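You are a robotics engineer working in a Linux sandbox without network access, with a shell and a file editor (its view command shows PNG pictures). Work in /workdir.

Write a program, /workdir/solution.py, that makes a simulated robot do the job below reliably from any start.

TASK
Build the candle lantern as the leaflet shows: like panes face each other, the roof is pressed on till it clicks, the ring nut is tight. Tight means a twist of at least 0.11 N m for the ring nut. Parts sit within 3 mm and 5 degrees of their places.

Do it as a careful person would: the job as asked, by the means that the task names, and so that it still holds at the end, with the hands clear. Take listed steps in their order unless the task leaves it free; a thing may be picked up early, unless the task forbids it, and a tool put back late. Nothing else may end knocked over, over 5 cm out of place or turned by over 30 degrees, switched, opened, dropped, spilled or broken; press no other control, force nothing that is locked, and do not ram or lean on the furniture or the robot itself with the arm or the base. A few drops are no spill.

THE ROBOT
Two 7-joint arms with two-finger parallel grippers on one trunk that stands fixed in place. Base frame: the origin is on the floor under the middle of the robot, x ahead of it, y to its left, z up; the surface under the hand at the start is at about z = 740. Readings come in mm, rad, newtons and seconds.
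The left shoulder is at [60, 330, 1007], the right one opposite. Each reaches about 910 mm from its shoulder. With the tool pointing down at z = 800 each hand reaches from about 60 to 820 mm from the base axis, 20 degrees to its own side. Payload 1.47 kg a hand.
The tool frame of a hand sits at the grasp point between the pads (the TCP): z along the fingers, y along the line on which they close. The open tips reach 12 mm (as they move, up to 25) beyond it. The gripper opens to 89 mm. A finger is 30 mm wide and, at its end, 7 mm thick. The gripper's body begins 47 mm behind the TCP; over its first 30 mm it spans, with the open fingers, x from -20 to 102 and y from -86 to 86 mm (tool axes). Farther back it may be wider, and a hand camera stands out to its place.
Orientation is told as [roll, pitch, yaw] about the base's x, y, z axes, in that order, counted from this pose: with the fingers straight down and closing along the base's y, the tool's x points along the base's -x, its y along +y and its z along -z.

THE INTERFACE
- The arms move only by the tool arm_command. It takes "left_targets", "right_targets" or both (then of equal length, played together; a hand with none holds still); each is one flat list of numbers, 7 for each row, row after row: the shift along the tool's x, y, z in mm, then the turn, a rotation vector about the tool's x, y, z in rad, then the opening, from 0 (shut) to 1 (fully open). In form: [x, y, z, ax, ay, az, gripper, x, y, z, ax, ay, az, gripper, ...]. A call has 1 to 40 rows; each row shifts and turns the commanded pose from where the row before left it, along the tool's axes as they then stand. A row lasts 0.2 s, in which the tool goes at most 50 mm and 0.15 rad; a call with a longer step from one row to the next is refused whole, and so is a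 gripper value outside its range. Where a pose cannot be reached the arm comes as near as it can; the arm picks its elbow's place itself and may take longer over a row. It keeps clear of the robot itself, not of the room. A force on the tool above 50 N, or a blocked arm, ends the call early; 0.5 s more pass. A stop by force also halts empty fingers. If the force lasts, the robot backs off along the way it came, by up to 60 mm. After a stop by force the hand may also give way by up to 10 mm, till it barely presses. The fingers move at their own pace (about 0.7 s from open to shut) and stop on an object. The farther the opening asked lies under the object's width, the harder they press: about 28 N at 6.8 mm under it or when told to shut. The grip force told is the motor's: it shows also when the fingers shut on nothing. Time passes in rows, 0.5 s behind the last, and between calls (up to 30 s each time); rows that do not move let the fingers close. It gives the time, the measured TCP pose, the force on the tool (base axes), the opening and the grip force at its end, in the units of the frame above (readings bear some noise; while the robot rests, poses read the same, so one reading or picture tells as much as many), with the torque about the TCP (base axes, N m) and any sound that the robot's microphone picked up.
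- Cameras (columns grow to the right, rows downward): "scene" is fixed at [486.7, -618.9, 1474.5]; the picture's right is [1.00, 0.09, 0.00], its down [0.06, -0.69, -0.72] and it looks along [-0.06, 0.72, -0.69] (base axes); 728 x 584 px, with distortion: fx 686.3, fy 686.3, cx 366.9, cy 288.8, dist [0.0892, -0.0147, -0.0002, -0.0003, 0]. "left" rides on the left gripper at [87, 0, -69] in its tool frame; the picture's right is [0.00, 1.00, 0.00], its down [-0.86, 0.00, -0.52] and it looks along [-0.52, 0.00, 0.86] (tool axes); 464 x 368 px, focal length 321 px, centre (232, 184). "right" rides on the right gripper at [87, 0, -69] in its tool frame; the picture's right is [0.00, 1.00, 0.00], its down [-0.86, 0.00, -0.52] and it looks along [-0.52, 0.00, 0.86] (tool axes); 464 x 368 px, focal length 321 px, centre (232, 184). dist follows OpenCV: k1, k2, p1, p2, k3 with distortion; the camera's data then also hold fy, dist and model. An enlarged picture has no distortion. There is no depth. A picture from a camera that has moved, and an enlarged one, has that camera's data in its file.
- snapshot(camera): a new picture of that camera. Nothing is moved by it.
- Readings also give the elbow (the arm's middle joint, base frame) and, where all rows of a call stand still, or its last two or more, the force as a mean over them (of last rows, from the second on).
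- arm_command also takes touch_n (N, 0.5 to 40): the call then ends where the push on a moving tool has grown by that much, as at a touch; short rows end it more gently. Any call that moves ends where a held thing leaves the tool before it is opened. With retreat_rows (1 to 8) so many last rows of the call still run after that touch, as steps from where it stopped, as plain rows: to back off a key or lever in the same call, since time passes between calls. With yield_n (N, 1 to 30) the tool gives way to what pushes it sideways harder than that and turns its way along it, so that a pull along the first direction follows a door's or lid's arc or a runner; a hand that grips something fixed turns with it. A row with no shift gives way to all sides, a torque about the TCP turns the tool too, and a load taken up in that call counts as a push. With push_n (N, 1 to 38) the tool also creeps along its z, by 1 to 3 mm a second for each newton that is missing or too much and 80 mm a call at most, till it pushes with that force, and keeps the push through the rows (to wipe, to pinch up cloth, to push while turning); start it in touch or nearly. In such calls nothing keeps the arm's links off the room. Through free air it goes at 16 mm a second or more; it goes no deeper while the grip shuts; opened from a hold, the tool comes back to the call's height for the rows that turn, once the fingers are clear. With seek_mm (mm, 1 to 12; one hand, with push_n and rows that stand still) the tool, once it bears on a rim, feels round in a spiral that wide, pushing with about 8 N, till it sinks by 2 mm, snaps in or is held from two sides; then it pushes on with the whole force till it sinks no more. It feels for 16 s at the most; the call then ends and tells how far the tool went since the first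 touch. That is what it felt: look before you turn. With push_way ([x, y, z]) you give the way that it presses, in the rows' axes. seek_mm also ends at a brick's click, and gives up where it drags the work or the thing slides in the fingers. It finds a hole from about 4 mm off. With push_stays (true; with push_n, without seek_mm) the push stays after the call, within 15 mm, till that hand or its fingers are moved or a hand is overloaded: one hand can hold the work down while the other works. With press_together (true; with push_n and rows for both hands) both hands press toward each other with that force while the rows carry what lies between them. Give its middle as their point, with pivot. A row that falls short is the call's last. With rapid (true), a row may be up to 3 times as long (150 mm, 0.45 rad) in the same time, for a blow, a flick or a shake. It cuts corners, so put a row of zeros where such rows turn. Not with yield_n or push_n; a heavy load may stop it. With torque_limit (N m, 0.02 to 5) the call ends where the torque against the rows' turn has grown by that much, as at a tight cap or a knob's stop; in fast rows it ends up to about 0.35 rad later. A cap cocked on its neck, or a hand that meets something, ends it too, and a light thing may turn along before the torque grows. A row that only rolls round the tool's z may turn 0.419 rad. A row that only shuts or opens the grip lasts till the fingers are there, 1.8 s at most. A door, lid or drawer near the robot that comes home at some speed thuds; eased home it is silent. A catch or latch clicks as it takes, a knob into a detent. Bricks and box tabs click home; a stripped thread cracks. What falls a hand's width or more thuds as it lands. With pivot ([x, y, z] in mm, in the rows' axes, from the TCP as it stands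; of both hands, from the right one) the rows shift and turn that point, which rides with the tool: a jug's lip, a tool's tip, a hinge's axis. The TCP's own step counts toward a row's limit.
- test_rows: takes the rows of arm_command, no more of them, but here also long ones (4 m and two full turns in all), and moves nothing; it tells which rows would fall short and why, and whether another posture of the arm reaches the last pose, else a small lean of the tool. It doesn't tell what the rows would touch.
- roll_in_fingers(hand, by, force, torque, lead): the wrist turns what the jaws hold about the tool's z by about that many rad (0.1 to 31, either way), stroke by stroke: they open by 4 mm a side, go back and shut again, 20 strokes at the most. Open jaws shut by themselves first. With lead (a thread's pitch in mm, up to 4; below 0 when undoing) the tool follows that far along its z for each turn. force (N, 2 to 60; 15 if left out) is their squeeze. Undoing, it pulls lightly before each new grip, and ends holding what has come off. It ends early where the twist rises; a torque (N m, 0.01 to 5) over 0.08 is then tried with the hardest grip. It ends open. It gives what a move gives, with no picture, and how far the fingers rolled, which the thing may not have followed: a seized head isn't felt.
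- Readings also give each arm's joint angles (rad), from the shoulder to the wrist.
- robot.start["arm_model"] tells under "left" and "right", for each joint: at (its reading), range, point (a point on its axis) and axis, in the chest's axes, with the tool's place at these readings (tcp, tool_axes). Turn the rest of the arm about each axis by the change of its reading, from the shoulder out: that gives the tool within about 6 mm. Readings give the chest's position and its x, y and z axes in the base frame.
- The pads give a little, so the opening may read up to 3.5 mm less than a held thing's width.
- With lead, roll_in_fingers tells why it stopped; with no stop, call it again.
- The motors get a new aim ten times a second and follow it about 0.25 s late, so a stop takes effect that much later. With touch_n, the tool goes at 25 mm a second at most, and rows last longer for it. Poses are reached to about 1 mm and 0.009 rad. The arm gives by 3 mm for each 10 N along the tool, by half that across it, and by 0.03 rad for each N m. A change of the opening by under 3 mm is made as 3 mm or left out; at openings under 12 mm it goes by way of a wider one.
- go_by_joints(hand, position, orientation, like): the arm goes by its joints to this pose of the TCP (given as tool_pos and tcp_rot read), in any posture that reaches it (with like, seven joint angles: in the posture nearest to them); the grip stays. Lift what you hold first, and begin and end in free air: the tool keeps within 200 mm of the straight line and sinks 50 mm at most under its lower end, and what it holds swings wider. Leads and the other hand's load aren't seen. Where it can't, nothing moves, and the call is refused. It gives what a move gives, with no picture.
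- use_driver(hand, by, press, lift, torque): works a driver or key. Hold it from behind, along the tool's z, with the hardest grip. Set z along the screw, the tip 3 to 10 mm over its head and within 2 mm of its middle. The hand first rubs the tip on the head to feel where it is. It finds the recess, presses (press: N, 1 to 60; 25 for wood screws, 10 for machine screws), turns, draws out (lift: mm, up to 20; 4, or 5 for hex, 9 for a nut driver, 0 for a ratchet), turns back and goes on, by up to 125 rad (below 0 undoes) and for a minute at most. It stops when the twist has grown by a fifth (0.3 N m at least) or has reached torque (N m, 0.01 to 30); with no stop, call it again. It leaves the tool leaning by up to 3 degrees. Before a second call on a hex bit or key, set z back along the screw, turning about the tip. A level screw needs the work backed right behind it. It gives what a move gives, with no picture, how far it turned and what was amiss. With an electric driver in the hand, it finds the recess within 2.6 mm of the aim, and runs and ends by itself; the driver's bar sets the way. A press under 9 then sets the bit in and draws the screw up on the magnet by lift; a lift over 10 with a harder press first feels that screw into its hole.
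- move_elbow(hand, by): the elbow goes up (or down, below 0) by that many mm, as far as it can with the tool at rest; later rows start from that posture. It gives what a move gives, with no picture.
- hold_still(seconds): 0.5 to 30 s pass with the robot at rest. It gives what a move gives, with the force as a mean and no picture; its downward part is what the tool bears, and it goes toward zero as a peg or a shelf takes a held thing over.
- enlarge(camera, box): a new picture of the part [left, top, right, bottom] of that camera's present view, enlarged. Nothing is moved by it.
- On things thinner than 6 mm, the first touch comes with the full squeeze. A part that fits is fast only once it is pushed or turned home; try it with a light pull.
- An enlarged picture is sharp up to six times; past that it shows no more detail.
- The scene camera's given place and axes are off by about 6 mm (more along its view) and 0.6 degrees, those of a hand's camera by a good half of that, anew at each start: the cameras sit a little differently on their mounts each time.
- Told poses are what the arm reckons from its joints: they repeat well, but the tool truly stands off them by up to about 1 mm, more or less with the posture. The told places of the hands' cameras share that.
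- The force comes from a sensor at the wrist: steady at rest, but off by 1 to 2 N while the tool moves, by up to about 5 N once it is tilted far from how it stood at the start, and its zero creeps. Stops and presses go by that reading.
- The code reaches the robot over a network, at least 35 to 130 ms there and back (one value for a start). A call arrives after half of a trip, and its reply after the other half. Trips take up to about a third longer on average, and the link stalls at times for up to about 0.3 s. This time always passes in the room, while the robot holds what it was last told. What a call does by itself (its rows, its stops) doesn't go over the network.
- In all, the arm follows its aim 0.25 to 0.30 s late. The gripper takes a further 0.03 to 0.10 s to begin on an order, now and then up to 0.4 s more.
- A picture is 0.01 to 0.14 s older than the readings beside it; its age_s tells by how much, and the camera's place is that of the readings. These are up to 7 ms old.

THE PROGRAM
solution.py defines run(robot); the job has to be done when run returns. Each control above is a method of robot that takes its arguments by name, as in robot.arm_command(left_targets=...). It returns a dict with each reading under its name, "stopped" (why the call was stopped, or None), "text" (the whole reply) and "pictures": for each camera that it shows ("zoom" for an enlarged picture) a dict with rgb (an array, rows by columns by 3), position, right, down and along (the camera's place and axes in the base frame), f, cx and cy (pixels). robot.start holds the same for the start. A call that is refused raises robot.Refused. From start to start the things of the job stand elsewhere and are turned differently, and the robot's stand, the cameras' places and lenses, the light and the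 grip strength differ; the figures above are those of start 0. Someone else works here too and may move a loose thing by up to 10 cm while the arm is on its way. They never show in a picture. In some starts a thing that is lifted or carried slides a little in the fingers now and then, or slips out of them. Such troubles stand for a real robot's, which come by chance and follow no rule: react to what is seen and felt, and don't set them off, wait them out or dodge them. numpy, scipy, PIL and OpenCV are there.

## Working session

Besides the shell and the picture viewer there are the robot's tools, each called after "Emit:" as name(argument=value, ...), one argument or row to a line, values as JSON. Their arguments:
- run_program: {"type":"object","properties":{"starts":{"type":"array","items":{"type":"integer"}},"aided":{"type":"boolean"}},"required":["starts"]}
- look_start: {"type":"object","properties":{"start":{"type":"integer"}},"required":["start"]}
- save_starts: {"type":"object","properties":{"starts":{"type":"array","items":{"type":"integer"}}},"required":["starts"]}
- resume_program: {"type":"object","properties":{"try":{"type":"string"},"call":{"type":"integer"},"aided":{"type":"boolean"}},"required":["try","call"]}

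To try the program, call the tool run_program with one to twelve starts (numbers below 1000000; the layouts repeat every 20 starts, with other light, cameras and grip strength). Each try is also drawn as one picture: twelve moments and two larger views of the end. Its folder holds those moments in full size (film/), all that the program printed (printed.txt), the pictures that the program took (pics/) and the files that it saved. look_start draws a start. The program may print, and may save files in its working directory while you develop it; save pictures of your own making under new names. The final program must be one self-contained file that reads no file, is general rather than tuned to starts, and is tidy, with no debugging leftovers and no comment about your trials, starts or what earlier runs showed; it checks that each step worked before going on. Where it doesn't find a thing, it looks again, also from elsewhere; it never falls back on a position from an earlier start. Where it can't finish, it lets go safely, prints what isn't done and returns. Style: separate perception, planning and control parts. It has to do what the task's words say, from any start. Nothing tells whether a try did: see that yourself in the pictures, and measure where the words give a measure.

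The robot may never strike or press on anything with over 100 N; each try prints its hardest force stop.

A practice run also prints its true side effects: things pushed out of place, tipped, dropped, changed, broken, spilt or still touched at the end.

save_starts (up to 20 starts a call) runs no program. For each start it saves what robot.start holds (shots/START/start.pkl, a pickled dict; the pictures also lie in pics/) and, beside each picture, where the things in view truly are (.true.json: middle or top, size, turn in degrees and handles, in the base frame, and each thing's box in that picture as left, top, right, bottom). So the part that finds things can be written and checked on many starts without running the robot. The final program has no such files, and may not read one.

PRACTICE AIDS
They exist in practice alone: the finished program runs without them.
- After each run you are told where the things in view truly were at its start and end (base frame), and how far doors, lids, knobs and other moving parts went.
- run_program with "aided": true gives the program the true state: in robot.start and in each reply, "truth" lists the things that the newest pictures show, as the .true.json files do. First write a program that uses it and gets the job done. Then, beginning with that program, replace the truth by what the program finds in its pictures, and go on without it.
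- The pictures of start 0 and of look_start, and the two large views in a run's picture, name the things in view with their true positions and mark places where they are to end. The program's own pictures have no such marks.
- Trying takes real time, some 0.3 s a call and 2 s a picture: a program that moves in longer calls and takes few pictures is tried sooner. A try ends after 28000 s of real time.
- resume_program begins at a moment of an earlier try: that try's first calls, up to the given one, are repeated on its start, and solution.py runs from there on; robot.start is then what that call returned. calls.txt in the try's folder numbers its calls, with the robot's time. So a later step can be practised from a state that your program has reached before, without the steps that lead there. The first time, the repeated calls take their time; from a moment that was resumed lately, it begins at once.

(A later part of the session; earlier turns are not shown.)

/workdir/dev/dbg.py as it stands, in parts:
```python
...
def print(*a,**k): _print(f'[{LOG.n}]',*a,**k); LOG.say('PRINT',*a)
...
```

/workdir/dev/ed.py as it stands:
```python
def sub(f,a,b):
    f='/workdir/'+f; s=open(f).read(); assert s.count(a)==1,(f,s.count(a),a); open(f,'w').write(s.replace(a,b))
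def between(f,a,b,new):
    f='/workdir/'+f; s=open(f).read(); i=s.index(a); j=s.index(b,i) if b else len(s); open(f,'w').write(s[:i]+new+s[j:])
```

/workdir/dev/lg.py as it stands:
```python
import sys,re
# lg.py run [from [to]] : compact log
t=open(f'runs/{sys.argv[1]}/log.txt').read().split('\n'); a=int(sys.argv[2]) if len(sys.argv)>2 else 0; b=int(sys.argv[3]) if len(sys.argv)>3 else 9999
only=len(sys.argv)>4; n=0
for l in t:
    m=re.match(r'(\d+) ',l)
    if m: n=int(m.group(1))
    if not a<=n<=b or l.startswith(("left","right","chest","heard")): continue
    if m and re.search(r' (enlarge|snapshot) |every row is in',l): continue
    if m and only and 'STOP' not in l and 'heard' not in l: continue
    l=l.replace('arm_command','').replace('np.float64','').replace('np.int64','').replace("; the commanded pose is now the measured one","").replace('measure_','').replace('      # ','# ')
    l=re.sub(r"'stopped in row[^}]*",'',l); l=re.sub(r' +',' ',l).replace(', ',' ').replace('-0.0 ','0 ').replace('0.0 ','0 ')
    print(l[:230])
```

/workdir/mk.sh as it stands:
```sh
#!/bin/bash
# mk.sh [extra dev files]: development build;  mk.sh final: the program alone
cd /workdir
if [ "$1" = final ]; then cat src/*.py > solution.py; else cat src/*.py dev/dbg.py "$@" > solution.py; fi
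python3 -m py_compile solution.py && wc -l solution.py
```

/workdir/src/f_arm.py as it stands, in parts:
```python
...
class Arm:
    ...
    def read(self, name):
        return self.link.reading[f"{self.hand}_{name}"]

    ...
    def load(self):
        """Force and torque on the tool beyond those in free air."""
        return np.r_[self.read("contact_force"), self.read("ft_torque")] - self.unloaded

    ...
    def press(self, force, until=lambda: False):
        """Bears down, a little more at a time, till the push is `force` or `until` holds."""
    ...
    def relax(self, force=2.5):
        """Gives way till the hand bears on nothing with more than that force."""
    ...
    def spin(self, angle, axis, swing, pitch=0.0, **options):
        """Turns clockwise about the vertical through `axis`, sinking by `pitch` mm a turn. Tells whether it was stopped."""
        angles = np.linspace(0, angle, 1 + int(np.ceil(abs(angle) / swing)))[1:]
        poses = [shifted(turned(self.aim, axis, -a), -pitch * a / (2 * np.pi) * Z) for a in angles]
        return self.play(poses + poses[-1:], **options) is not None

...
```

```bash
cd /workdir && python3 dev/lg.py 038_start1011 218 268 | grep -v "w46" | sed -e 's/ q\[[^]]*\]//' | cut -c1-150; echo; python3 dev/lg.py 034_start51 200 320 | grep "torque_limit" | sed -e 's/ q\[[^]]*\]//' | cut -c1-150
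```

```text
218 309.8 go_by_joints Lx0 [400.7 0.4 989.8] [0.002 0.913 1.576] F[0.4 -0.4 -0.7] T[0.04 0.03 -0.03] w21.6/27.5
# fit in_hand brass q1.00 n188 d[-0.08 0.23 -0.68] r[-0. 0.14 0. ] at[400.51 -11.94 985.46] yaw0.4
# HELD nut est d[-0. 0.2 -0.7] r[-0. 0.1 0. ] | true d[ 1.4 0.9 -0.9] tilt 52 yaw -0
220 313.7 go_by_joints Rx0 [402.0 -102.8 1055.2] [-0.915 0 -3.135] F[-0.1 -0.1 0.3] T[-0.01 0.01 0.0] w70.8/0.1
221 315.1 Rx2 [401.9 -102.7 1055.2] [-0.913 -0.002 -3.135] F[0 0 -0.1] T[0.01 0.01 0.01] w30.0/0.1
222 318.7 {'touch_n': 4.0} Rx15 [401.3 -47.0 1012.3] [-0.913 -0.002 -3.135] F[-0.2 0 0.1] T[-0.01 -0.01 -0.03] w30.0/0
223 320.1 Rx2 [401.3 -47.1 1012.2] [-0.915 -0.003 -3.134] F[-0.4 0.1 0.0] T[0.02 -0.02 -0.05] w6.0/27.1
224 321.5 Lx2 [400.4 0 989.6] [0.002 0.913 1.576] F[0.1 -0.8 -0.4] T[0.03 0.02 0.0] w37.7/0
225 322.7 Lx3 [399.8 48.0 1026.5] [0.002 0.913 1.576] F[0.3 -0.9 0.0] T[0.08 0.03 -0.02] w37.7/0
226 324.9 go_by_joints Lx0 [340.1 459.9 1020.4] [-0.003 0.248 0.699] F[0.1 -0.6 -0.1] T[0.09 0.02 -0.02] w37.7/0
227 328.3 go_by_joints Rx0 [525.1 -42.3 983.9] [0.004 0.002 -0.459] F[-0.4 0.1 -0.2] T[0 -0.06 0.0] w6.0/27.5
# fit in_hand brass q1.00 n35 d[-0.17 0. -0.07] r[-0. -0.19 0. ] at[526.16 -42.61 939.94] yaw-26.3
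# HELD nut est d[-0.2 0. -0.1] r[-0. -0.2 0. ] | true d[-1.1 0.1 0.7] tilt 0 yaw 0
# fit stud copper q0.90 n234 d[-0.36 -0.05 0.56] r[-0. -0. 0.] at[476.95 -18.41 896.03] yaw-86.4
# fit stud brass q0.77 n31 d[-0.31 0.25 0. ] r[-0. -0. 0.] at[476.64 -18.15 740.03] yaw3.6
230 330.1 Rx4 [475.6 -17.9 972.3] [0.004 0.002 -0.461] F[-0.2 0.2 0.1] T[-0.03 -0.03 0.0] w6.0/28.0
231 334.3 {'touch_n': 4.0} Rx20 [475.3 -17.5 958.8] [0.002 0.002 -0.459] F[-0.2 0.4 0.3] T[-0.05 -0.02 0.01] w6.0/27.5 STOP stopped in row 18 (right h
# STEP lower nut True excess 7.4 xy [-0.3 0.1] load [ 0. 0.2 0.2 -0.02 0.01 0.01]
232 335.5 Rx2 [475.3 -17.5 958.8] [0.002 0.002 -0.459] F[-0.5 -0.1 2.6] T[-0.07 0.01 0.01] w6.0/27.1
233 336.5 Rx2 [475.3 -17.5 958.8] [0.002 0.002 -0.461] F[-1.0 -0.5 4.2] T[-0.07 0.02 0.01] w6.0/27.2
234 343.1 Rx30 [477.4 -19.7 958.1] [0.002 0.005 1.826] F[-1.0 -2.0 4.6] T[-0.03 -0.01 0.03] w6.0/27.6
235 344.1 Rx2 [477.4 -19.7 958.1] [0.002 0.005 1.826] F[-0.3 -1.5 2.9] T[0 -0.05 0.03] w6.0/26.9
236 345.1 Rx2 [477.3 -19.7 958.1] [0.002 0.005 1.826] F[1.5 -1.6 0.0] T[0.01 -0.1 0.01] w6.0/28.0
237 346.1 Rx2 [477.1 -19.7 958.1] [0.002 0.007 1.826] F[1.8 -1.3 0.1] T[-0.01 -0.12 -0.02] w6.0/27.3
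238 347.1 Rx2 [476.2 -18.3 958.5] [0.005 0.007 1.827] F[-0.5 -0.3 -2.2] T[-0.04 -0.06 0.0] w6.0/27.3
239 348.1 Rx2 [476.5 -18.4 958.3] [0.004 0.005 1.827] F[0 0.2 -3.3] T[0 -0.04 0.01] w6.0/27.7
240 349.9 Rx2 [476.5 -18.4 958.3] [0.002 0.005 1.827] F[-0.2 0.2 0.3] T[0 -0.04 0.0] w6.0/27.1
# STEP catch_thread nut True excess 6.9 xy load [ 0. 0. 0.2 0.03 -0.01 0. ]
243 358.8 Rx2 [476.5 -18.3 959.7] [0.003 0.005 -1.315] F[-2.2 -0.3 0.0] T[-0.07 0.02 0.01] w6.0/27.6
244 365.0 {'torque_limit': 0.06} Rx28 [477.5 -19.2 959.5] [-0.003 0.005 1.822] F[2.1 1.1 -0.1] T[-0.01 0 0.03] w6.0/27.5
247 373.2 Rx2 [477.3 -17.8 958.9] [0.002 0.011 -1.313] F[2.0 1.4 0.2] T[-0.03 -0.03 0.0] w6.0/27.2
248 382.2 {'torque_limit': 0.06} Rx28 [476.1 -17.9 958.8] [-0.004 0.005 1.827] F[-1.3 2.5 -0.3] T[-0.07 -0.01 0.03] w6.0/27.6
251 390.6 Rx2 [476.2 -17.9 958.6] [0.005 0.007 -1.311] F[-1.2 -0.3 -0.3] T[-0.03 -0.01 0.0] w6.0/27.3
252 399.2 {'torque_limit': 0.06} Rx28 [477.1 -18.7 957.9] [0 0.005 1.829] F[0 2.5 0.1] T[-0.07 -0.05 0.0] w6.0/27.4
255 407.4 Rx2 [476.7 -17.7 958.2] [0.004 0.009 -1.309] F[0.9 0.3 -0.1] T[0.01 0.01 0.01] w6.0/27.6
256 417.6 {'torque_limit': 0.06} Rx28 [475.7 -18.1 957.8] [0.002 0.005 1.836] F[-2.4 1.4 -0.1] T[-0.02 -0.03 0.03] w6.0/27.5
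259 425.8 Rx2 [476.3 -17.8 957.3] [0.002 0.009 -1.306] F[-0.1 0.3 -0.2] T[-0.04 -0.01 0.02] w6.0/27.5
260 432.8 {'torque_limit': 0.06} Rx28 [476.7 -18.9 956.9] [0.002 0.004 1.831] F[-0.1 0.7 0.1] T[-0.25 -0.09 0.0] w6.0/27.0
263 441.1 Rx2 [476.1 -17.5 957.0] [0.006 0.014 -1.305] F[-0.5 0 -0.3] T[0.01 -0.02 -0.01] w6.0/27.5
264 452.1 {'torque_limit': 0.06} Rx28 [475.9 -18.6 956.6] [0 0.002 1.836] F[-2.5 0.7 -0.3] T[-0.06 -0.03 0.0] w6.0/27.8
267 460.3 Rx2 [476.4 -18.3 956.3] [0.004 0.014 -1.304] F[-2.4 -1.3 0.0] T[-0.03 0.01 0.04] w6.0/27.6
268 466.5 {'torque_limit': 0.06} Rx28 [476.8 -18.1 956.5] [-0.007 0 1.836] F[-0.1 2.7 0.5] T[-0.02 -0.05 0.03] w6.0/27.4

236 358.0 {'torque_limit': 0.06} Rx28 [477.6 -17.8 957.3] [-0.002 0.009 1.824] F[2.3 0.9 -0.1] T[0.01 -0.06 0.0] w6.0/28.2
240 373.8 {'torque_limit': 0.06} Rx28 [475.3 -17.5 956.9] [0.005 0.01 1.829] F[-3.1 -2.3 1.2] T[-0.03 -0.06 0.0] w6.0/27.1
244 393.2 {'torque_limit': 0.06} Rx28 [476.7 -17.6 956.0] [-0.003 0.009 1.825] F[2.1 -0.6 0.1] T[0 -0.09 0.0] w6.0/27.8
248 409.8 {'torque_limit': 0.06} Rx28 [475.6 -17.4 956.1] [0.005 0.009 1.832] F[-3.6 -0.8 1.7] T[0 0.01 0.01] w6.0/27.6
252 428.0 {'torque_limit': 0.06} Rx28 [476.4 -16.8 955.1] [0.002 0.009 1.831] F[-0.8 2.7 0.0] T[0.02 -0.04 -0.01] w6.0/27.6
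256 445.4 {'torque_limit': 0.06} Rx28 [475.5 -17.3 955.1] [0.005 0.009 1.832] F[-3.1 0 1.2] T[0.01 -0.05 0.03] w6.0/27.5
260 463.6 {'torque_limit': 0.06} Rx28 [476.4 -17.2 954.1] [0.002 0.005 1.838] F[-0.2 2.8 0.5] T[0.05 -0.01 0.0] w6.0/27.7
264 482.2 {'torque_limit': 0.06} Rx28 [475.0 -17.4 953.7] [0.005 0.007 1.839] F[-3.3 -0.9 0.8] T[-0.01 -0.04 0.01] w6.0/27.8
268 499.2 {'torque_limit': 0.06} Rx28 [476.5 -17.3 953.4] [0.002 0.007 1.839] F[0.5 3.1 0.1] T[0 -0.06 0.01] w6.0/27.1
274 521.4 {'torque_limit': 0.06} Rx40 [479.4 -20.8 953.2] [-0.005 0.014 2.985] F[1.5 -4.6 5.5] T[-0.21 -0.17 0.01] w6.0/27.3
275 530.8 {'torque_limit': 0.06} Rx24 [476.1 -17.9 952.9] [-0.002 0.006 1.843] F[-2.1 -1.2 5.9] T[-0.07 0.11 0.01] w6.0/27.2
283 553.0 {'torque_limit': 0.06} Rx40 [476.9 -15.3 952.5] [-0.009 0.009 3.025] F[-0.9 4.3 4.2] T[-0.08 -0.08 0.02] w6.0/27.4
284 557.3 {'torque_limit': 0.06} Rx25 [478.9 -18.2 952.2] [-0.005 0.007 2.185] F[-0.6 -0.2 0.4] T[-0.01 0.09 -0.11] w6.0/27.4 STOP stopped in row 19 (
```

```bash
cd /workdir && cat > /tmp/ed4.py <<'EOF'
exec(open('/workdir/dev/ed.py').read())
between('src/g_job.py','''        """Turns the nut on; near the end''','''        arm.relax(1.5)''','''        """Turns the nut on, bearing down so that the lantern stays put; slowly near the end. Tells whether it got stiff."""
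        push, swing = (11.0, 0.05) if near_end else (6.0, 0.12)
        arm.press(push)
        stiff = arm.spin(angle, axis, swing, self.PITCH, torque_limit=0.06)
''')
EOF
python3 /tmp/ed4.py && cp -r src old/src_f && ./mk.sh && df -h /workdir | tail -1
```

```text
1905 solution.py
/dev/vda        252G  2.5G   79G   3% /
```

Emit:
run_program(
  starts=[1009,1011,51,63,1012,1013,1014,1015,1016,1017,1018,1019],
  aided=true,
)

```text
start 1009: the program ran to its end; ended at 640 s after 396 calls; force stops 0; side effects: none; picture: runs/041_start1009/film.png
truly, at the start (base frame, mm): lantern frame middle [471.0, 151.0, 794.0], turned 1.0 degrees; votive cup middle [477.0, 431.0, 754.0], turned 22.0 degrees; votive candle middle [428.0, 302.0, 767.0], turned 120.0 degrees; orange glass pane middle [524.0, 388.0, 792.0], turned 0.0 degrees; green glass pane middle [524.0, 284.0, 792.0], turned 0.0 degrees; orange glass pane middle [524.0, 336.0, 792.0], turned 0.0 degrees; green glass pane middle [524.0, 232.0, 792.0], turned 0.0 degrees; copper cowl middle [354.0, -12.0, 746.0], turned 155.0 degrees; lantern roof middle [516.0, -39.0, 778.0], turned -9.0 degrees; ring nut middle [493.0, -219.0, 748.0], turned -179.0 degrees; leaflet middle [813.0, 32.0, 873.0], turned -106.0 degrees
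truly, at the end (base frame, mm): lantern frame middle [473.0, 150.0, 794.0], turned -5.0 degrees; votive cup middle [474.0, 150.0, 760.0], turned -179.0 degrees; votive candle middle [473.0, 150.0, 776.0], turned -170.0 degrees; orange glass pane middle [428.0, 154.0, 798.0], turned -95.0 degrees; green glass pane middle [469.0, 104.0, 798.0], turned 175.0 degrees; green glass pane middle [478.0, 195.0, 798.0], turned -5.0 degrees; copper cowl middle [473.0, 151.0, 902.0], turned -136.0 degrees; lantern roof middle [473.0, 150.0, 878.0], turned -6.0 degrees; ring nut middle [473.0, 150.0, 930.0], turned -97.0 degrees
[390] The ring nut is tightened to 0.24 N m.
[396] The lantern is built.

start 1011: the program ran to its end; ended at 610 s after 362 calls; force stops 0; side effects: none; picture: runs/041_start1011/film.png
truly, at the start (base frame, mm): lantern frame middle [479.0, -18.0, 794.0], turned 4.0 degrees; votive cup middle [338.0, 53.0, 754.0], turned -171.0 degrees; votive candle middle [381.0, 283.0, 767.0], turned -122.0 degrees; orange glass pane middle [424.0, 238.0, 792.0], turned 0.0 degrees; green glass pane middle [424.0, 134.0, 792.0], turned 0.0 degrees; orange glass pane middle [424.0, 186.0, 792.0], turned 0.0 degrees; green glass pane middle [424.0, 82.0, 792.0], turned 0.0 degrees; copper cowl middle [359.0, -173.0, 746.0], turned -139.0 degrees; lantern roof middle [405.0, -414.0, 778.0], turned -113.0 degrees; leaflet middle [708.0, 61.0, 873.0], turned -107.0 degrees
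truly, at the end (base frame, mm): lantern frame middle [479.0, -16.0, 794.0], turned 0.0 degrees; votive cup middle [479.0, -16.0, 760.0], turned 159.0 degrees; votive candle middle [480.0, -16.0, 776.0], turned 130.0 degrees; green glass pane middle [526.0, -15.0, 798.0], turned 90.0 degrees; copper cowl middle [480.0, -15.0, 902.0], turned 177.0 degrees; lantern roof middle [479.0, -16.0, 878.0], turned 0.0 degrees; ring nut middle [479.0, -16.0, 930.0], turned 151.0 degrees
[356] The ring nut is tightened to 0.22 N m.
[362] The lantern is built.

start 51: the program ran to its end; ended at 676 s after 381 calls; force stops 0; side effects: none; picture: runs/041_start51/film.png
truly, at the start (base frame, mm): lantern frame middle [479.0, -18.0, 794.0], turned 4.0 degrees; votive cup middle [338.0, 53.0, 754.0], turned -171.0 degrees; votive candle middle [381.0, 283.0, 767.0], turned -122.0 degrees; orange glass pane middle [424.0, 238.0, 792.0], turned 0.0 degrees; green glass pane middle [424.0, 134.0, 792.0], turned 0.0 degrees; orange glass pane middle [424.0, 186.0, 792.0], turned 0.0 degrees; green glass pane middle [424.0, 82.0, 792.0], turned 0.0 degrees; copper cowl middle [359.0, -173.0, 746.0], turned -139.0 degrees; lantern roof middle [405.0, -414.0, 778.0], turned -113.0 degrees
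truly, at the end (base frame, mm): lantern frame middle [478.0, -18.0, 794.0], turned 1.0 degrees; votive cup middle [479.0, -18.0, 760.0], turned 165.0 degrees; votive candle middle [479.0, -18.0, 776.0], turned 129.0 degrees; orange glass pane middle [480.0, -65.0, 798.0], turned 1.0 degrees; green glass pane middle [433.0, -19.0, 798.0], turned 91.0 degrees; orange glass pane middle [478.0, 28.0, 798.0], turned 1.0 degrees; green glass pane middle [524.0, -18.0, 798.0], turned 91.0 degrees; copper cowl middle [478.0, -18.0, 902.0], turned 178.0 degrees; lantern roof middle [478.0, -18.0, 878.0], turned 1.0 degrees; ring nut middle [478.0, -18.0, 930.0], turned 153.0 degrees
[81] Looking again, as the part slipped out of the fingers.
[375] The ring nut is tightened to 0.26 N m.
[381] The lantern is built.

start 63: the program ran to its end; ended at 771 s after 450 calls; force stops 0; side effects: none; picture: runs/041_start63/film.png
truly, at the start (base frame, mm): lantern frame middle [574.0, -32.0, 794.0], turned 168.0 degrees; votive cup middle [610.0, 171.0, 754.0], turned 102.0 degrees; votive candle middle [395.0, -165.0, 767.0], turned -73.0 degrees; orange glass pane middle [524.0, 238.0, 792.0], turned 0.0 degrees; green glass pane middle [524.0, 134.0, 792.0], turned 0.0 degrees; orange glass pane middle [524.0, 186.0, 792.0], turned 0.0 degrees; green glass pane middle [524.0, 82.0, 792.0], turned 0.0 degrees; copper cowl middle [487.0, -214.0, 746.0], turned 100.0 degrees; lantern roof middle [404.0, -10.0, 778.0], turned 112.0 degrees; ring nut middle [498.0, -322.0, 748.0], turned -113.0 degrees; leaflet middle [809.0, 47.0, 873.0], turned -74.0 degrees
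truly, at the end (base frame, mm): lantern frame middle [577.0, -32.0, 794.0], turned 165.0 degrees; orange glass pane middle [533.0, -20.0, 798.0], turned 75.0 degrees; green glass pane middle [589.0, 13.0, 798.0], turned -15.0 degrees; green glass pane middle [565.0, -76.0, 798.0], turned -15.0 degrees; copper cowl middle [577.0, -32.0, 902.0], turned 38.0 degrees; lantern roof middle [577.0, -32.0, 878.0], turned 165.0 degrees; ring nut middle [577.0, -32.0, 930.0], turned -105.0 degrees
[111] Looking again, as the part slipped out of the fingers.
[244] Looking again, as the fingers closed to 47.2 mm, not on the cowl.
[444] The ring nut is tightened to 0.25 N m.
[450] The lantern is built.

start 1012: the program ran to its end; ended at 495 s after 347 calls; force stops 0; side effects: none; picture: runs/041_start1012/film.png
truly, at the start (base frame, mm): lantern frame middle [626.0, 151.0, 794.0], turned -94.0 degrees; votive cup middle [694.0, 304.0, 754.0], turned 153.0 degrees; votive candle middle [403.0, 310.0, 767.0], turned -60.0 degrees; orange glass pane middle [574.0, 388.0, 792.0], turned 0.0 degrees; green glass pane middle [574.0, 284.0, 792.0], turned 0.0 degrees; orange glass pane middle [574.0, 336.0, 792.0], turned 0.0 degrees; green glass pane middle [574.0, 232.0, 792.0], turned 0.0 degrees; copper cowl middle [403.0, -65.0, 746.0], turned 15.0 degrees; lantern roof middle [693.0, -106.0, 778.0], turned 24.0 degrees; ring nut middle [491.0, -83.0, 748.0], turned -99.0 degrees
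truly, at the end (base frame, mm): lantern frame middle [627.0, 147.0, 794.0], turned -92.0 degrees; votive cup middle [627.0, 147.0, 760.0], turned 92.0 degrees; votive candle middle [627.0, 148.0, 776.0], turned -35.0 degrees; orange glass pane middle [581.0, 148.0, 798.0], turned -92.0 degrees; green glass pane middle [625.0, 101.0, 798.0], turned 178.0 degrees; orange glass pane middle [673.0, 145.0, 798.0], turned -92.0 degrees; green glass pane middle [573.0, 280.0, 767.0], turned 0.0 degrees; copper cowl middle [403.0, -65.0, 746.0], turned 15.0 degrees; lantern roof middle [693.0, -106.0, 778.0], turned 24.0 degrees; ring nut middle [491.0, -83.0, 748.0], turned -99.0 degrees
[154] Looking again, as the fingers met something on their way to the green pane.
[186] Looking again, as the part slipped out of the fingers.
[224] Looking again, as the green pane is not seen where it was.
[262] Looking again, as the green pane is not seen where it was.
[303] Looking again, as the fingers closed to 0.0 mm, not on the green pane.
[342] Stopped, as the green pane is not seen where it was.
[347] Not done: green pane, roof, cowl, nut.

start 1013: the program ran to its end; ended at 699 s after 408 calls; force stops 0; side effects: none; picture: runs/041_start1013/film.png
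truly, at the start (base frame, mm): lantern frame middle [545.0, -22.0, 794.0], turned -85.0 degrees; votive cup middle [361.0, 21.0, 754.0], turned 113.0 degrees; votive candle middle [340.0, 261.0, 767.0], turned -110.0 degrees; orange glass pane middle [524.0, 238.0, 792.0], turned 0.0 degrees; green glass pane middle [524.0, 134.0, 792.0], turned 0.0 degrees; orange glass pane middle [524.0, 186.0, 792.0], turned 0.0 degrees; green glass pane middle [524.0, 82.0, 792.0], turned 0.0 degrees; copper cowl middle [421.0, -163.0, 746.0], turned 112.0 degrees; lantern roof middle [583.0, -248.0, 778.0], turned 100.0 degrees; ring nut middle [443.0, -289.0, 748.0], turned 12.0 degrees; leaflet middle [808.0, -51.0, 873.0], turned -99.0 degrees
truly, at the end (base frame, mm): lantern frame middle [543.0, -22.0, 794.0], turned -88.0 degrees; votive candle middle [544.0, -22.0, 776.0], turned -168.0 degrees; orange glass pane middle [497.0, -24.0, 798.0], turned 92.0 degrees; green glass pane middle [544.0, -69.0, 798.0], turned 2.0 degrees; orange glass pane middle [589.0, -21.0, 798.0], turned 92.0 degrees; green glass pane middle [542.0, 23.0, 798.0], turned 2.0 degrees; copper cowl middle [542.0, -23.0, 902.0], turned 43.0 degrees; lantern roof middle [543.0, -22.0, 878.0], turned -178.0 degrees; ring nut middle [543.0, -22.0, 930.0], turned -106.0 degrees
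[160] Looking again, as the part slipped out of the fingers.
[402] The ring nut is tightened to 0.23 N m.
[408] The lantern is built.

start 1014: the program ran to its end; ended at 723 s after 399 calls; force stops 0; side effects: none; picture: runs/041_start1014/film.png
truly, at the start (base frame, mm): lantern frame middle [461.0, 28.0, 794.0], turned 4.0 degrees; votive cup middle [364.0, 188.0, 754.0], turned 60.0 degrees; votive candle middle [600.0, 131.0, 767.0], turned -82.0 degrees; orange glass pane middle [474.0, 338.0, 792.0], turned 0.0 degrees; green glass pane middle [474.0, 234.0, 792.0], turned 0.0 degrees; orange glass pane middle [474.0, 286.0, 792.0], turned 0.0 degrees; green glass pane middle [474.0, 182.0, 792.0], turned 0.0 degrees; copper cowl middle [343.0, -5.0, 746.0], turned -122.0 degrees; lantern roof middle [400.0, -184.0, 778.0], turned 131.0 degrees; ring nut middle [542.0, -88.0, 748.0], turned 81.0 degrees; leaflet middle [776.0, -41.0, 873.0], turned -93.0 degrees
truly, at the end (base frame, mm): lantern frame middle [462.0, 28.0, 794.0], turned 1.0 degrees; orange glass pane middle [462.0, 73.0, 798.0], turned -179.0 degrees; green glass pane middle [417.0, 27.0, 798.0], turned 91.0 degrees; copper cowl middle [462.0, 28.0, 902.0], turned -121.0 degrees; lantern roof middle [462.0, 28.0, 878.0], turned -179.0 degrees; ring nut middle [462.0, 28.0, 930.0], turned -118.0 degrees
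[393] The ring nut is tightened to 0.22 N m.
[399] The lantern is built.

start 1015: the program ran to its end; ended at 644 s after 360 calls; force stops 0; side effects: none; picture: runs/041_start1015/film.png
truly, at the start (base frame, mm): lantern frame middle [509.0, 82.0, 794.0], turned -11.0 degrees; votive cup middle [351.0, 26.0, 754.0], turned -141.0 degrees; votive candle middle [396.0, 328.0, 767.0], turned -109.0 degrees; orange glass pane middle [474.0, 338.0, 792.0], turned 0.0 degrees; green glass pane middle [474.0, 234.0, 792.0], turned 0.0 degrees; orange glass pane middle [474.0, 286.0, 792.0], turned 0.0 degrees; green glass pane middle [474.0, 182.0, 792.0], turned 0.0 degrees; copper cowl middle [399.0, -124.0, 746.0], turned 66.0 degrees; lantern roof middle [544.0, -68.0, 778.0], turned 89.0 degrees; ring nut middle [311.0, -255.0, 748.0], turned -59.0 degrees; leaflet middle [808.0, 40.0, 873.0], turned -94.0 degrees
truly, at the end (base frame, mm): lantern frame middle [509.0, 82.0, 794.0], turned -12.0 degrees; votive cup middle [509.0, 81.0, 760.0], turned -77.0 degrees; votive candle middle [510.0, 82.0, 776.0], turned 149.0 degrees; green glass pane middle [519.0, 127.0, 798.0], turned -12.0 degrees; copper cowl middle [509.0, 81.0, 902.0], turned 129.0 degrees; lantern roof middle [509.0, 82.0, 878.0], turned 78.0 degrees; ring nut middle [509.0, 82.0, 930.0], turned 160.0 degrees
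[354] The ring nut is tightened to 0.24 N m.
[360] The lantern is built.

start 1016: the program ran to its end; ended at 639 s after 390 calls; force stops 0; side effects: none; picture: runs/041_start1016/film.png
truly, at the start (base frame, mm): lantern frame middle [553.0, -12.0, 794.0], turned -70.0 degrees; votive cup middle [407.0, -162.0, 754.0], turned 113.0 degrees; votive candle middle [394.0, 140.0, 767.0], turned -56.0 degrees; orange glass pane middle [474.0, 238.0, 792.0], turned 0.0 degrees; green glass pane middle [474.0, 134.0, 792.0], turned 0.0 degrees; orange glass pane middle [474.0, 186.0, 792.0], turned 0.0 degrees; green glass pane middle [474.0, 82.0, 792.0], turned 0.0 degrees; copper cowl middle [358.0, 50.0, 746.0], turned 21.0 degrees; lantern roof middle [559.0, -230.0, 778.0], turned 108.0 degrees; ring nut middle [313.0, -261.0, 748.0], turned -34.0 degrees
truly, at the end (base frame, mm): lantern frame middle [554.0, -11.0, 794.0], turned -76.0 degrees; votive cup middle [554.0, -12.0, 760.0], turned 176.0 degrees; votive candle middle [555.0, -12.0, 776.0], turned -42.0 degrees; orange glass pane middle [509.0, -23.0, 798.0], turned 104.0 degrees; green glass pane middle [565.0, -57.0, 798.0], turned 14.0 degrees; orange glass pane middle [599.0, -1.0, 798.0], turned 104.0 degrees; green glass pane middle [543.0, 33.0, 798.0], turned 14.0 degrees; copper cowl middle [553.0, -12.0, 902.0], turned -40.0 degrees; lantern roof middle [554.0, -11.0, 878.0], turned 104.0 degrees; ring nut middle [554.0, -11.0, 930.0], turned 146.0 degrees
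[120] Looking again, as the part slipped out of the fingers.
[384] The ring nut is tightened to 0.23 N m.
[390] The lantern is built.

start 1017: the program ran to its end; ended at 721 s after 430 calls; force stops 0; side effects: none; picture: runs/041_start1017/film.png
truly, at the start (base frame, mm): lantern frame middle [502.0, 75.0, 794.0], turned 125.0 degrees; votive cup middle [368.0, 302.0, 754.0], turned -169.0 degrees; votive candle middle [620.0, 238.0, 767.0], turned 1.0 degrees; orange glass pane middle [474.0, 338.0, 792.0], turned 0.0 degrees; green glass pane middle [474.0, 234.0, 792.0], turned 0.0 degrees; orange glass pane middle [474.0, 286.0, 792.0], turned 0.0 degrees; green glass pane middle [474.0, 182.0, 792.0], turned 0.0 degrees; copper cowl middle [313.0, -76.0, 746.0], turned 38.0 degrees; lantern roof middle [560.0, -156.0, 778.0], turned 119.0 degrees; ring nut middle [384.0, 88.0, 748.0], turned -28.0 degrees; leaflet middle [770.0, 64.0, 873.0], turned -91.0 degrees
truly, at the end (base frame, mm): lantern frame middle [505.0, 75.0, 794.0], turned 122.0 degrees; green glass pane middle [466.0, 51.0, 798.0], turned 122.0 degrees; orange glass pane middle [482.0, 114.0, 798.0], turned -148.0 degrees; copper cowl middle [506.0, 75.0, 902.0], turned 10.0 degrees; lantern roof middle [505.0, 75.0, 878.0], turned 122.0 degrees; ring nut middle [505.0, 75.0, 930.0], turned -102.0 degrees
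[424] The ring nut is tightened to 0.25 N m.
[430] The lantern is built.

start 1018: the program ran to its end; ended at 742 s after 456 calls; force stops 0; side effects: none; picture: runs/041_start1018/film.png
truly, at the start (base frame, mm): lantern frame middle [387.0, -58.0, 794.0], turned -179.0 degrees; votive cup middle [298.0, 114.0, 754.0], turned 80.0 degrees; votive candle middle [321.0, 334.0, 767.0], turned 130.0 degrees; orange glass pane middle [424.0, 288.0, 792.0], turned 0.0 degrees; green glass pane middle [424.0, 184.0, 792.0], turned 0.0 degrees; orange glass pane middle [424.0, 236.0, 792.0], turned 0.0 degrees; green glass pane middle [424.0, 132.0, 792.0], turned 0.0 degrees; copper cowl middle [300.0, -170.0, 746.0], turned 57.0 degrees; lantern roof middle [495.0, -295.0, 778.0], turned 66.0 degrees; ring nut middle [471.0, 59.0, 748.0], turned -126.0 degrees; leaflet middle [693.0, -68.0, 873.0], turned -87.0 degrees
truly, at the end (base frame, mm): lantern frame middle [388.0, -56.0, 794.0], turned 177.0 degrees; green glass pane middle [342.0, -53.0, 798.0], turned 87.0 degrees; orange glass pane middle [390.0, -9.0, 798.0], turned -3.0 degrees; copper cowl middle [388.0, -55.0, 902.0], turned 144.0 degrees; lantern roof middle [388.0, -56.0, 878.0], turned 87.0 degrees; ring nut middle [388.0, -56.0, 930.0], turned 137.0 degrees
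[141] Looking again, as the part slipped out of the fingers.
[450] The ring nut is tightened to 0.26 N m.
[456] The lantern is built.

start 1019: the program ran to its end; ended at 500 s after 374 calls; force stops 0; side effects: none; picture: runs/041_start1019/film.png
truly, at the start (base frame, mm): lantern frame middle [437.0, -159.0, 794.0], turned 177.0 degrees; votive cup middle [415.0, 339.0, 754.0], turned -48.0 degrees; votive candle middle [237.0, 16.0, 767.0], turned -1.0 degrees; orange glass pane middle [424.0, 238.0, 792.0], turned 0.0 degrees; green glass pane middle [424.0, 134.0, 792.0], turned 0.0 degrees; orange glass pane middle [424.0, 186.0, 792.0], turned 0.0 degrees; green glass pane middle [424.0, 82.0, 792.0], turned 0.0 degrees; copper cowl middle [415.0, -8.0, 746.0], turned -158.0 degrees; lantern roof middle [300.0, -317.0, 778.0], turned 89.0 degrees; ring nut middle [330.0, -166.0, 748.0], turned -109.0 degrees; leaflet middle [703.0, 46.0, 873.0], turned -85.0 degrees
truly, at the end (base frame, mm): lantern frame middle [446.0, -160.0, 794.0], turned -179.0 degrees; orange glass pane middle [445.0, -113.0, 798.0], turned 1.0 degrees; green glass pane middle [400.0, -160.0, 798.0], turned -89.0 degrees; copper cowl middle [446.0, -159.0, 902.0], turned 169.0 degrees; lantern roof middle [446.0, -160.0, 878.0], turned -179.0 degrees; ring nut middle [341.0, -168.0, 762.0], turned -111.0 degrees
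[212] Looking again, as the part slipped out of the fingers.
[242] Looking again, as the fingers met something on their way to the nut.
[273] Looking again, as the fingers met something on their way to the nut.
[304] Looking again, as the fingers met something on their way to the nut.
[337] Looking again, as the fingers met something on their way to the nut.
[368] Stopped, as the fingers met something on their way to the nut.
[374] Not done: nut.
```

```bash
cd /workdir && python3 dev/lg.py 041_start1012 143 226 | grep -v "go_by.*1119\|go_by.*1120\|1119\.\|1120\." | sed -e 's/ q\[[^]]*\]//' | cut -c1-200; cat > /tmp/tr.py <<'EOF'
import pickle,glob,sys
last=None
for f in sorted(glob.glob(f'/workdir/runs/{sys.argv[1]}/p[0-9]*.pkl')):
    d=pickle.load(open(f,'rb'))
    if int(f[-7:-4])<int(sys.argv[3]): continue
    s=[{k:v for k,v in t.items() if k in('centre','tilt','yaw')} for t in d['truth'] or [] if sys.argv[2] in t['name']]
    for t in s:
        if str(t) not in (last or []): print(f[-8:],t); last=(last or [])+[str(t)]
EOF
python3 /tmp/tr.py 041_start1012 green 120
```

```text
# PLAN green pane left>left wound 0.2/0.2 room 0/42
# PLAN green pane left>left wound 0.2/0.2 room 0/42
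149 208.0 Lx3 [622.3 103.4 884.4] [0 -0.004 -0.07] F[0.6 -0.1 -0.6] T[0.01 0.1 -0.02] w17.9/0.1
150 209.4 go_by_joints Lx0 [574.5 262.2 904.8] [-0.002 0.002 0.002] F[0.8 -0.1 0.0] T[0.03 0.14 -0.02] w17.9/0.1
151 211.1 Lx2 [574.2 261.6 905.0] [0 0.002 0.0] F[0.8 -0.1 -0.1] T[0.02 0.13 -0.02] w88.9/0.1
# fit thing green q0.92 n91 d[-0.5 0.58 0.1 ] r[-0. -0. -0.14] at[574.28 231.21 746.1 ] yaw-0.1
# fit thing green q0.92 n92 d[-0.07 -0.22 0.1 ] r[-0. -0. -0.14] at[574.29 231.21 746.1 ] yaw-0.1
153 212.8 Lx2 [574.2 231.3 874.2] [0 -0.002 -0.004] F[0.7 -0.1 -0.4] T[0.01 0.11 -0.01] w15.6/0
154 215.7 {'touch_n': 5.0} Lx10 [574.4 231.8 827.3] [0 0 -0.004] F[0.4 0.5 0.0] T[-0.01 0.07 -0.02] w15.6/0.1 STOP stopped in row 10 (left hand): touch
# PRINT Looking again as the fingers met something on their way to the green pane.
155 216.8 Lx2 [574.4 231.4 827.8] [0 -0.002 -0.004] F[0.6 0 0.1] T[-0.01 0.07 -0.01] w15.6/0.1
156 217.9 Rx2 [339.9 -460 1020.3] [0 0.251 -0.701] F[-0.5 0.2 -0.2] T[-0.06 -0.06 0.01] w88.9/0
157 219.1 Lx2 [574.6 232.5 828.4] [-0.002 -0.002 -0.004] F[0.3 2.2 1.1] T[-0.06 0.08 -0.01] w29.9/0
158 220.6 Lx4 [574.6 230.8 877.9] [0 -0.002 -0.004] F[0.5 -0.2 -0.4] T[0.03 0.06 -0.02] w30.4/0
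159 221.7 Lx2 [574.9 231.5 896.0] [0 -0.002 -0.004] F[0.1 -0.4 -0.3] T[0.06 0.02 -0.02] w30.4/0
160 223.3 go_by_joints Lx0 [339.7 460.5 1021.0] [-0.002 0.243 0.7] F[0.2 0.1 -0.2] T[0 0.04 -0.02] w30.4/0
167 232.9 go_by_joints Lx0 [340.9 459.6 1020.8] [0.002 0.251 0.698] F[0.7 0.1 -0.4] T[-0.01 0.1 -0.04] w88.9/0.1
# fit lantern_in_place dark q0.82 n234 d[ 1.22 -3.29 -0.32] r[-0. 0. 1.93] at[626.69 145.66 740.4 ] yaw-2.1
# SURVEY [625. 149. 795.] True True [('roof' 693 -108 768) ('cowl' 401 -67 746) ('nut_' 491 -84 748) ('green pane' 573 231 792)]
# ===== green pane cpu 10
174 242.8 go_by_joints Rx0 [339.7 -459.9 1020.2] [0.002 0.253 -0.7] F[-0.6 0.5 0.2] T[-0.1 -0.08 0.02] w88.9/0
# PLAN green pane left>left wound 0.2/0.2 room 0/42
# PLAN green pane left>left wound 0.2/0.2 room 0/42
181 245.8 go_by_joints Lx0 [573.1 261.9 904.4] [0.002 -0.004 0.003] F[0.3 -0.3 -0.5] T[0.05 0.04 -0.02] w88.9/0.1
# fit thing green q0.96 n91 d[-0.34 0.73 -0.09] r[-0. 0. -0.2] at[574.33 231.26 745.91] yaw-0.2
# fit thing green q0.97 n92 d[ 0.91 0.64 -0.02] r[-0. 0. -0.2] at[574.3 231.27 745.98] yaw-0.2
183 247.2 Lx2 [573.1 233.0 874.4] [0.002 -0.001 -0.006] F[0.5 -0.1 0.0] T[0.01 0.07 -0.02] w15.6/0.1
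184 250.8 {'touch_n': 5.0} Lx11 [575.8 229.6 824.6] [0.002 -0.001 -0.004] F[0.6 -0.2 -0.2] T[0.04 0.08 -0.02] w15.6/0
185 252.1 Lx2 [575.7 230.1 824.3] [0.006 0 -0.002] F[0.5 1.7 -0.1] T[0.16 0.06 0.06] w2.9/25.7
186 253.8 Lx10 [580.7 226.1 948.7] [-0.004 0.009 -0.011] F[0.2 0.2 -1.3] T[-0.03 0.04 -0.01] w0.0/22.9 STOP stopped in row 6 (left hand): the held thing left the tool
# PRINT Looking again as the part slipped out of the fingers.
187 254.8 Lx2 [581.0 226.0 949.2] [-0.004 0.009 -0.011] F[0.6 -0.1 -0.2] T[0.03 0.1 -0.01] w0.0/22.6
188 255.9 Rx2 [339.8 -459.9 1020.1] [0 0.253 -0.698] F[-0.5 0.4 -0.2] T[-0.08 -0.06 0.01] w88.9/0.1
189 257.1 Lx2 [581.0 226.0 949.2] [-0.004 0.009 -0.011] F[0.6 -0.1 -0.2] T[0.02 0.1 -0.01] w14.8/0.1
190 258.6 Lx4 [581.1 225.6 999.2] [-0.004 0.007 -0.011] F[0.5 -0.2 -0.6] T[0.03 0.07 -0.02] w14.8/0
191 260.1 go_by_joints Lx0 [339.7 460.2 1020.0] [-0.005 0.246 0.696] F[0.6 0.1 -0.4] T[-0.02 0.11 -0.03] w14.8/0
198 270.6 go_by_joints Lx0 [339.5 460 1020.1] [0 0.251 0.7] F[0.5 -0.3 -0.3] T[0.05 0.09 -0.03] w88.4/0
# fit lantern_in_place dark q0.86 n229 d[ 1.1 -3.16 -0.1 ] r[-0. 0. 1.87] at[626.56 145.79 740.62] yaw-2.2
205 282.1 go_by_joints Rx0 [340 -460.7 1019.8] [0 0.25 -0.7] F[-0.4 0.6 -0.2] T[-0.11 -0.04 0.01] w88.9/0
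206 283.6 go_by_joints Lx0 [329.7 430.3 1100.0] [-0.002 0.1 0.599] F[0.9 0 -0.3] T[0 0.14 -0.04] w88.4/0
208 286.4 go_by_joints Lx0 [480 230.7 1099.4] [-0.003 0.202 0.0] F[0.6 0.1 -0.1] T[0 0.08 -0.02] w88.4/0
210 289.6 go_by_joints Lx0 [290 119.5 1080.6] [-0.002 0.295 -0.297] F[0.2 0.2 -0.2] T[-0.03 0.04 0.0] w88.4/0.2
212 292.1 go_by_joints Lx0 [340.1 460.6 1019.5] [-0.002 0.25 0.698] F[0.6 0 -0.4] T[0.01 0.09 -0.02] w88.4/0.1
213 293.4 go_by_joints Rx0 [330.2 -430 1100.1] [-0.002 0.098 -0.602] F[-0.5 0.4 -0.2] T[-0.08 -0.08 0.01] w88.9/0
215 295.5 go_by_joints Rx0 [480.5 -229.5 1100.1] [-0.002 0.199 -0.002] F[-0.6 0.6 -0.1] T[-0.1 -0.08 0.03] w88.9/0
217 297.9 go_by_joints Rx0 [290.1 -120 1079.9] [-0.004 0.298 0.3] F[-0.7 0.4 -0.1] T[-0.07 -0.07 0.04] w88.9/0.1
# fit lantern_in_place dark q0.91 n423 d[ 1.34 -3.25 -0.45] r[-0. 0. 1.85] at[626.81 145.71 740.27] yaw-2.2
# SURVEY [625. 149. 795.] True True [('roof' 694 -108 768) ('cowl' 402 -66 746) ('nut_' 491 -84 748) ('green pane' 575 232 792) ('green pane' 575 284 792)]
# ===== green pane cpu 15
219 303.8 go_by_joints Rx0 [339.9 -460 1019.8] [0.002 0.249 -0.7] F[-0.7 0.5 -0.2] T[-0.09 -0.09 0.01] w88.9/0.2
# PLAN green pane left>left wound 3.2/0.2 room 8/3
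223 308.3 go_by_joints Lx0 [575.3 253.7 904.7] [-0.002 -0.002 3.142] F[0.6 -0.2 0.0] T[0.03 0.09 -0.01] w88.4/0
# fit thing green q0.47 n88 d[ 4.47 -1.14 0.06] r[0. 0. 0.63] at[588.52 273.03 746.06] yaw0.6
# fit thing green q0.43 n93 d[0.94 0.37 0.11] r[-0. 0. 0.5] at[575.91 284.27 746.11] yaw0.5
# fit thing green q0.26 n88 d[-3.03 -1.28 -0.16] r[-0.17 -0.62 -0.82] at[572.47 282.48 745.84] yaw-0.8
# fit thing green q0.46 n91 d[ 2.52 -0.42 -0.18] r[-0.14 0.32 -1.03] at[577.19 283.38 745.82] yaw-1.0
# fit thing green q0.28 n86 d[-1.45 -1.5 -0.03] r[-0.91 0.03 -0.95] at[571.39 281.52 754.31] yaw-0.7
# fit thing green q0.40 n96 d[-0.55 -0.12 0.08] r[ 0.29 -0.03 0.47] at[576.55 283.93 754.41] yaw0.5
# fit thing green q0.40 n99 d[-1.2 0.32 -0.05] r[ 0.03 -0.27 -0.35] at[580.64 284.18 755.31] yaw-0.4
# fit thing green q0.39 n94 d[ 0.11 -1.05 0.4 ] r[-0.33 -0.4 0.84] at[568.73 282.43 755.64] yaw0.8
# fit thing green q0.42 n97 d[ 2.22 -0.94 -0.18] r[-0.06 -0.03 0.17] at[592.95 282.96 756.44] yaw0.2
# fit thing green q0.51 n91 d[ 2.21 0.27 -0.35] r[ 0.45 -0.32 -0.2 ] at[561.7 284.57 756.19] yaw-0.1
# fit thing green q0.41 n102 d[ 0.5 -0.81 -0.14] r[-0.21 -0.85 0.86] at[598.84 283.16 757.97] yaw0.9
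# fit thing green q0.37 n91 d[ 2.02 -0.71 0.16] r[-0.13 0.34 0.96] at[554.01 282.85 758.14] yaw0.9
# fit thing green q0.35 n105 d[ 1.46 -0.63 0.01] r[-0.55 0.39 0.79] at[606.68 283.08 759.7 ] yaw1.0
# fit thing green q0.35 n82 d[-4.02 0.44 0.05] r[-0.01 -1. 0.38] at[541.16 284.23 759.56] yaw0.4
# fit thing green q0.39 n109 d[-0.12 -0.55 0.14] r[-0.97 0.08 1.12] at[611.04 283. 761.78] yaw1.5
# fit thing green q0.41 n80 d[-2.87 0.21 0.09] r[-0.24 -0.63 0.17] at[536.33 283.88 761.54] yaw0.1
# fit thing green q0.31 n111 d[ 0.12 -0.64 0.17] r[-1.48 0.1 1.38] at[616.66 282.73 764.22] yaw2.2
# fit thing green q0.46 n78 d[-2.84 1.09 0.07] r[-0.01 -0.62 -0.31] at[530.93 285.1 763.91] yaw-0.3
# PRINT Looking again as the green pane is not seen where it was.
225 309.8 Lx2 [575.2 253.9 904.5] [0 -0.002 3.14] F[0.6 -0.3 -0.1] T[0.03 0.09 -0.02] w88.4/0.1
226 310.8 Rx2 [339.8 -460.2 1019.8] [0.002 0.248 -0.698] F[-0.5 0.6 0.2] T[-0.12 -0.07 0.02] w88.9/0
p130.pkl {'centre': [574.0, 284.0, 792.0], 'yaw': 0.0, 'tilt': 0}
p130.pkl {'centre': [574.0, 232.0, 792.0], 'yaw': 0.0, 'tilt': 0}
p136.pkl {'centre': [623.0, 103.0, 920.0], 'yaw': 176.0, 'tilt': 0}
p152.pkl {'centre': [622.0, 104.0, 798.0], 'yaw': 176.0, 'tilt': 0}
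p163.pkl {'centre': [625.0, 101.0, 798.0], 'yaw': 178.0, 'tilt': 0}
p194.pkl {'centre': [573.0, 280.0, 767.0], 'yaw': 0.0, 'tilt': 90}
```

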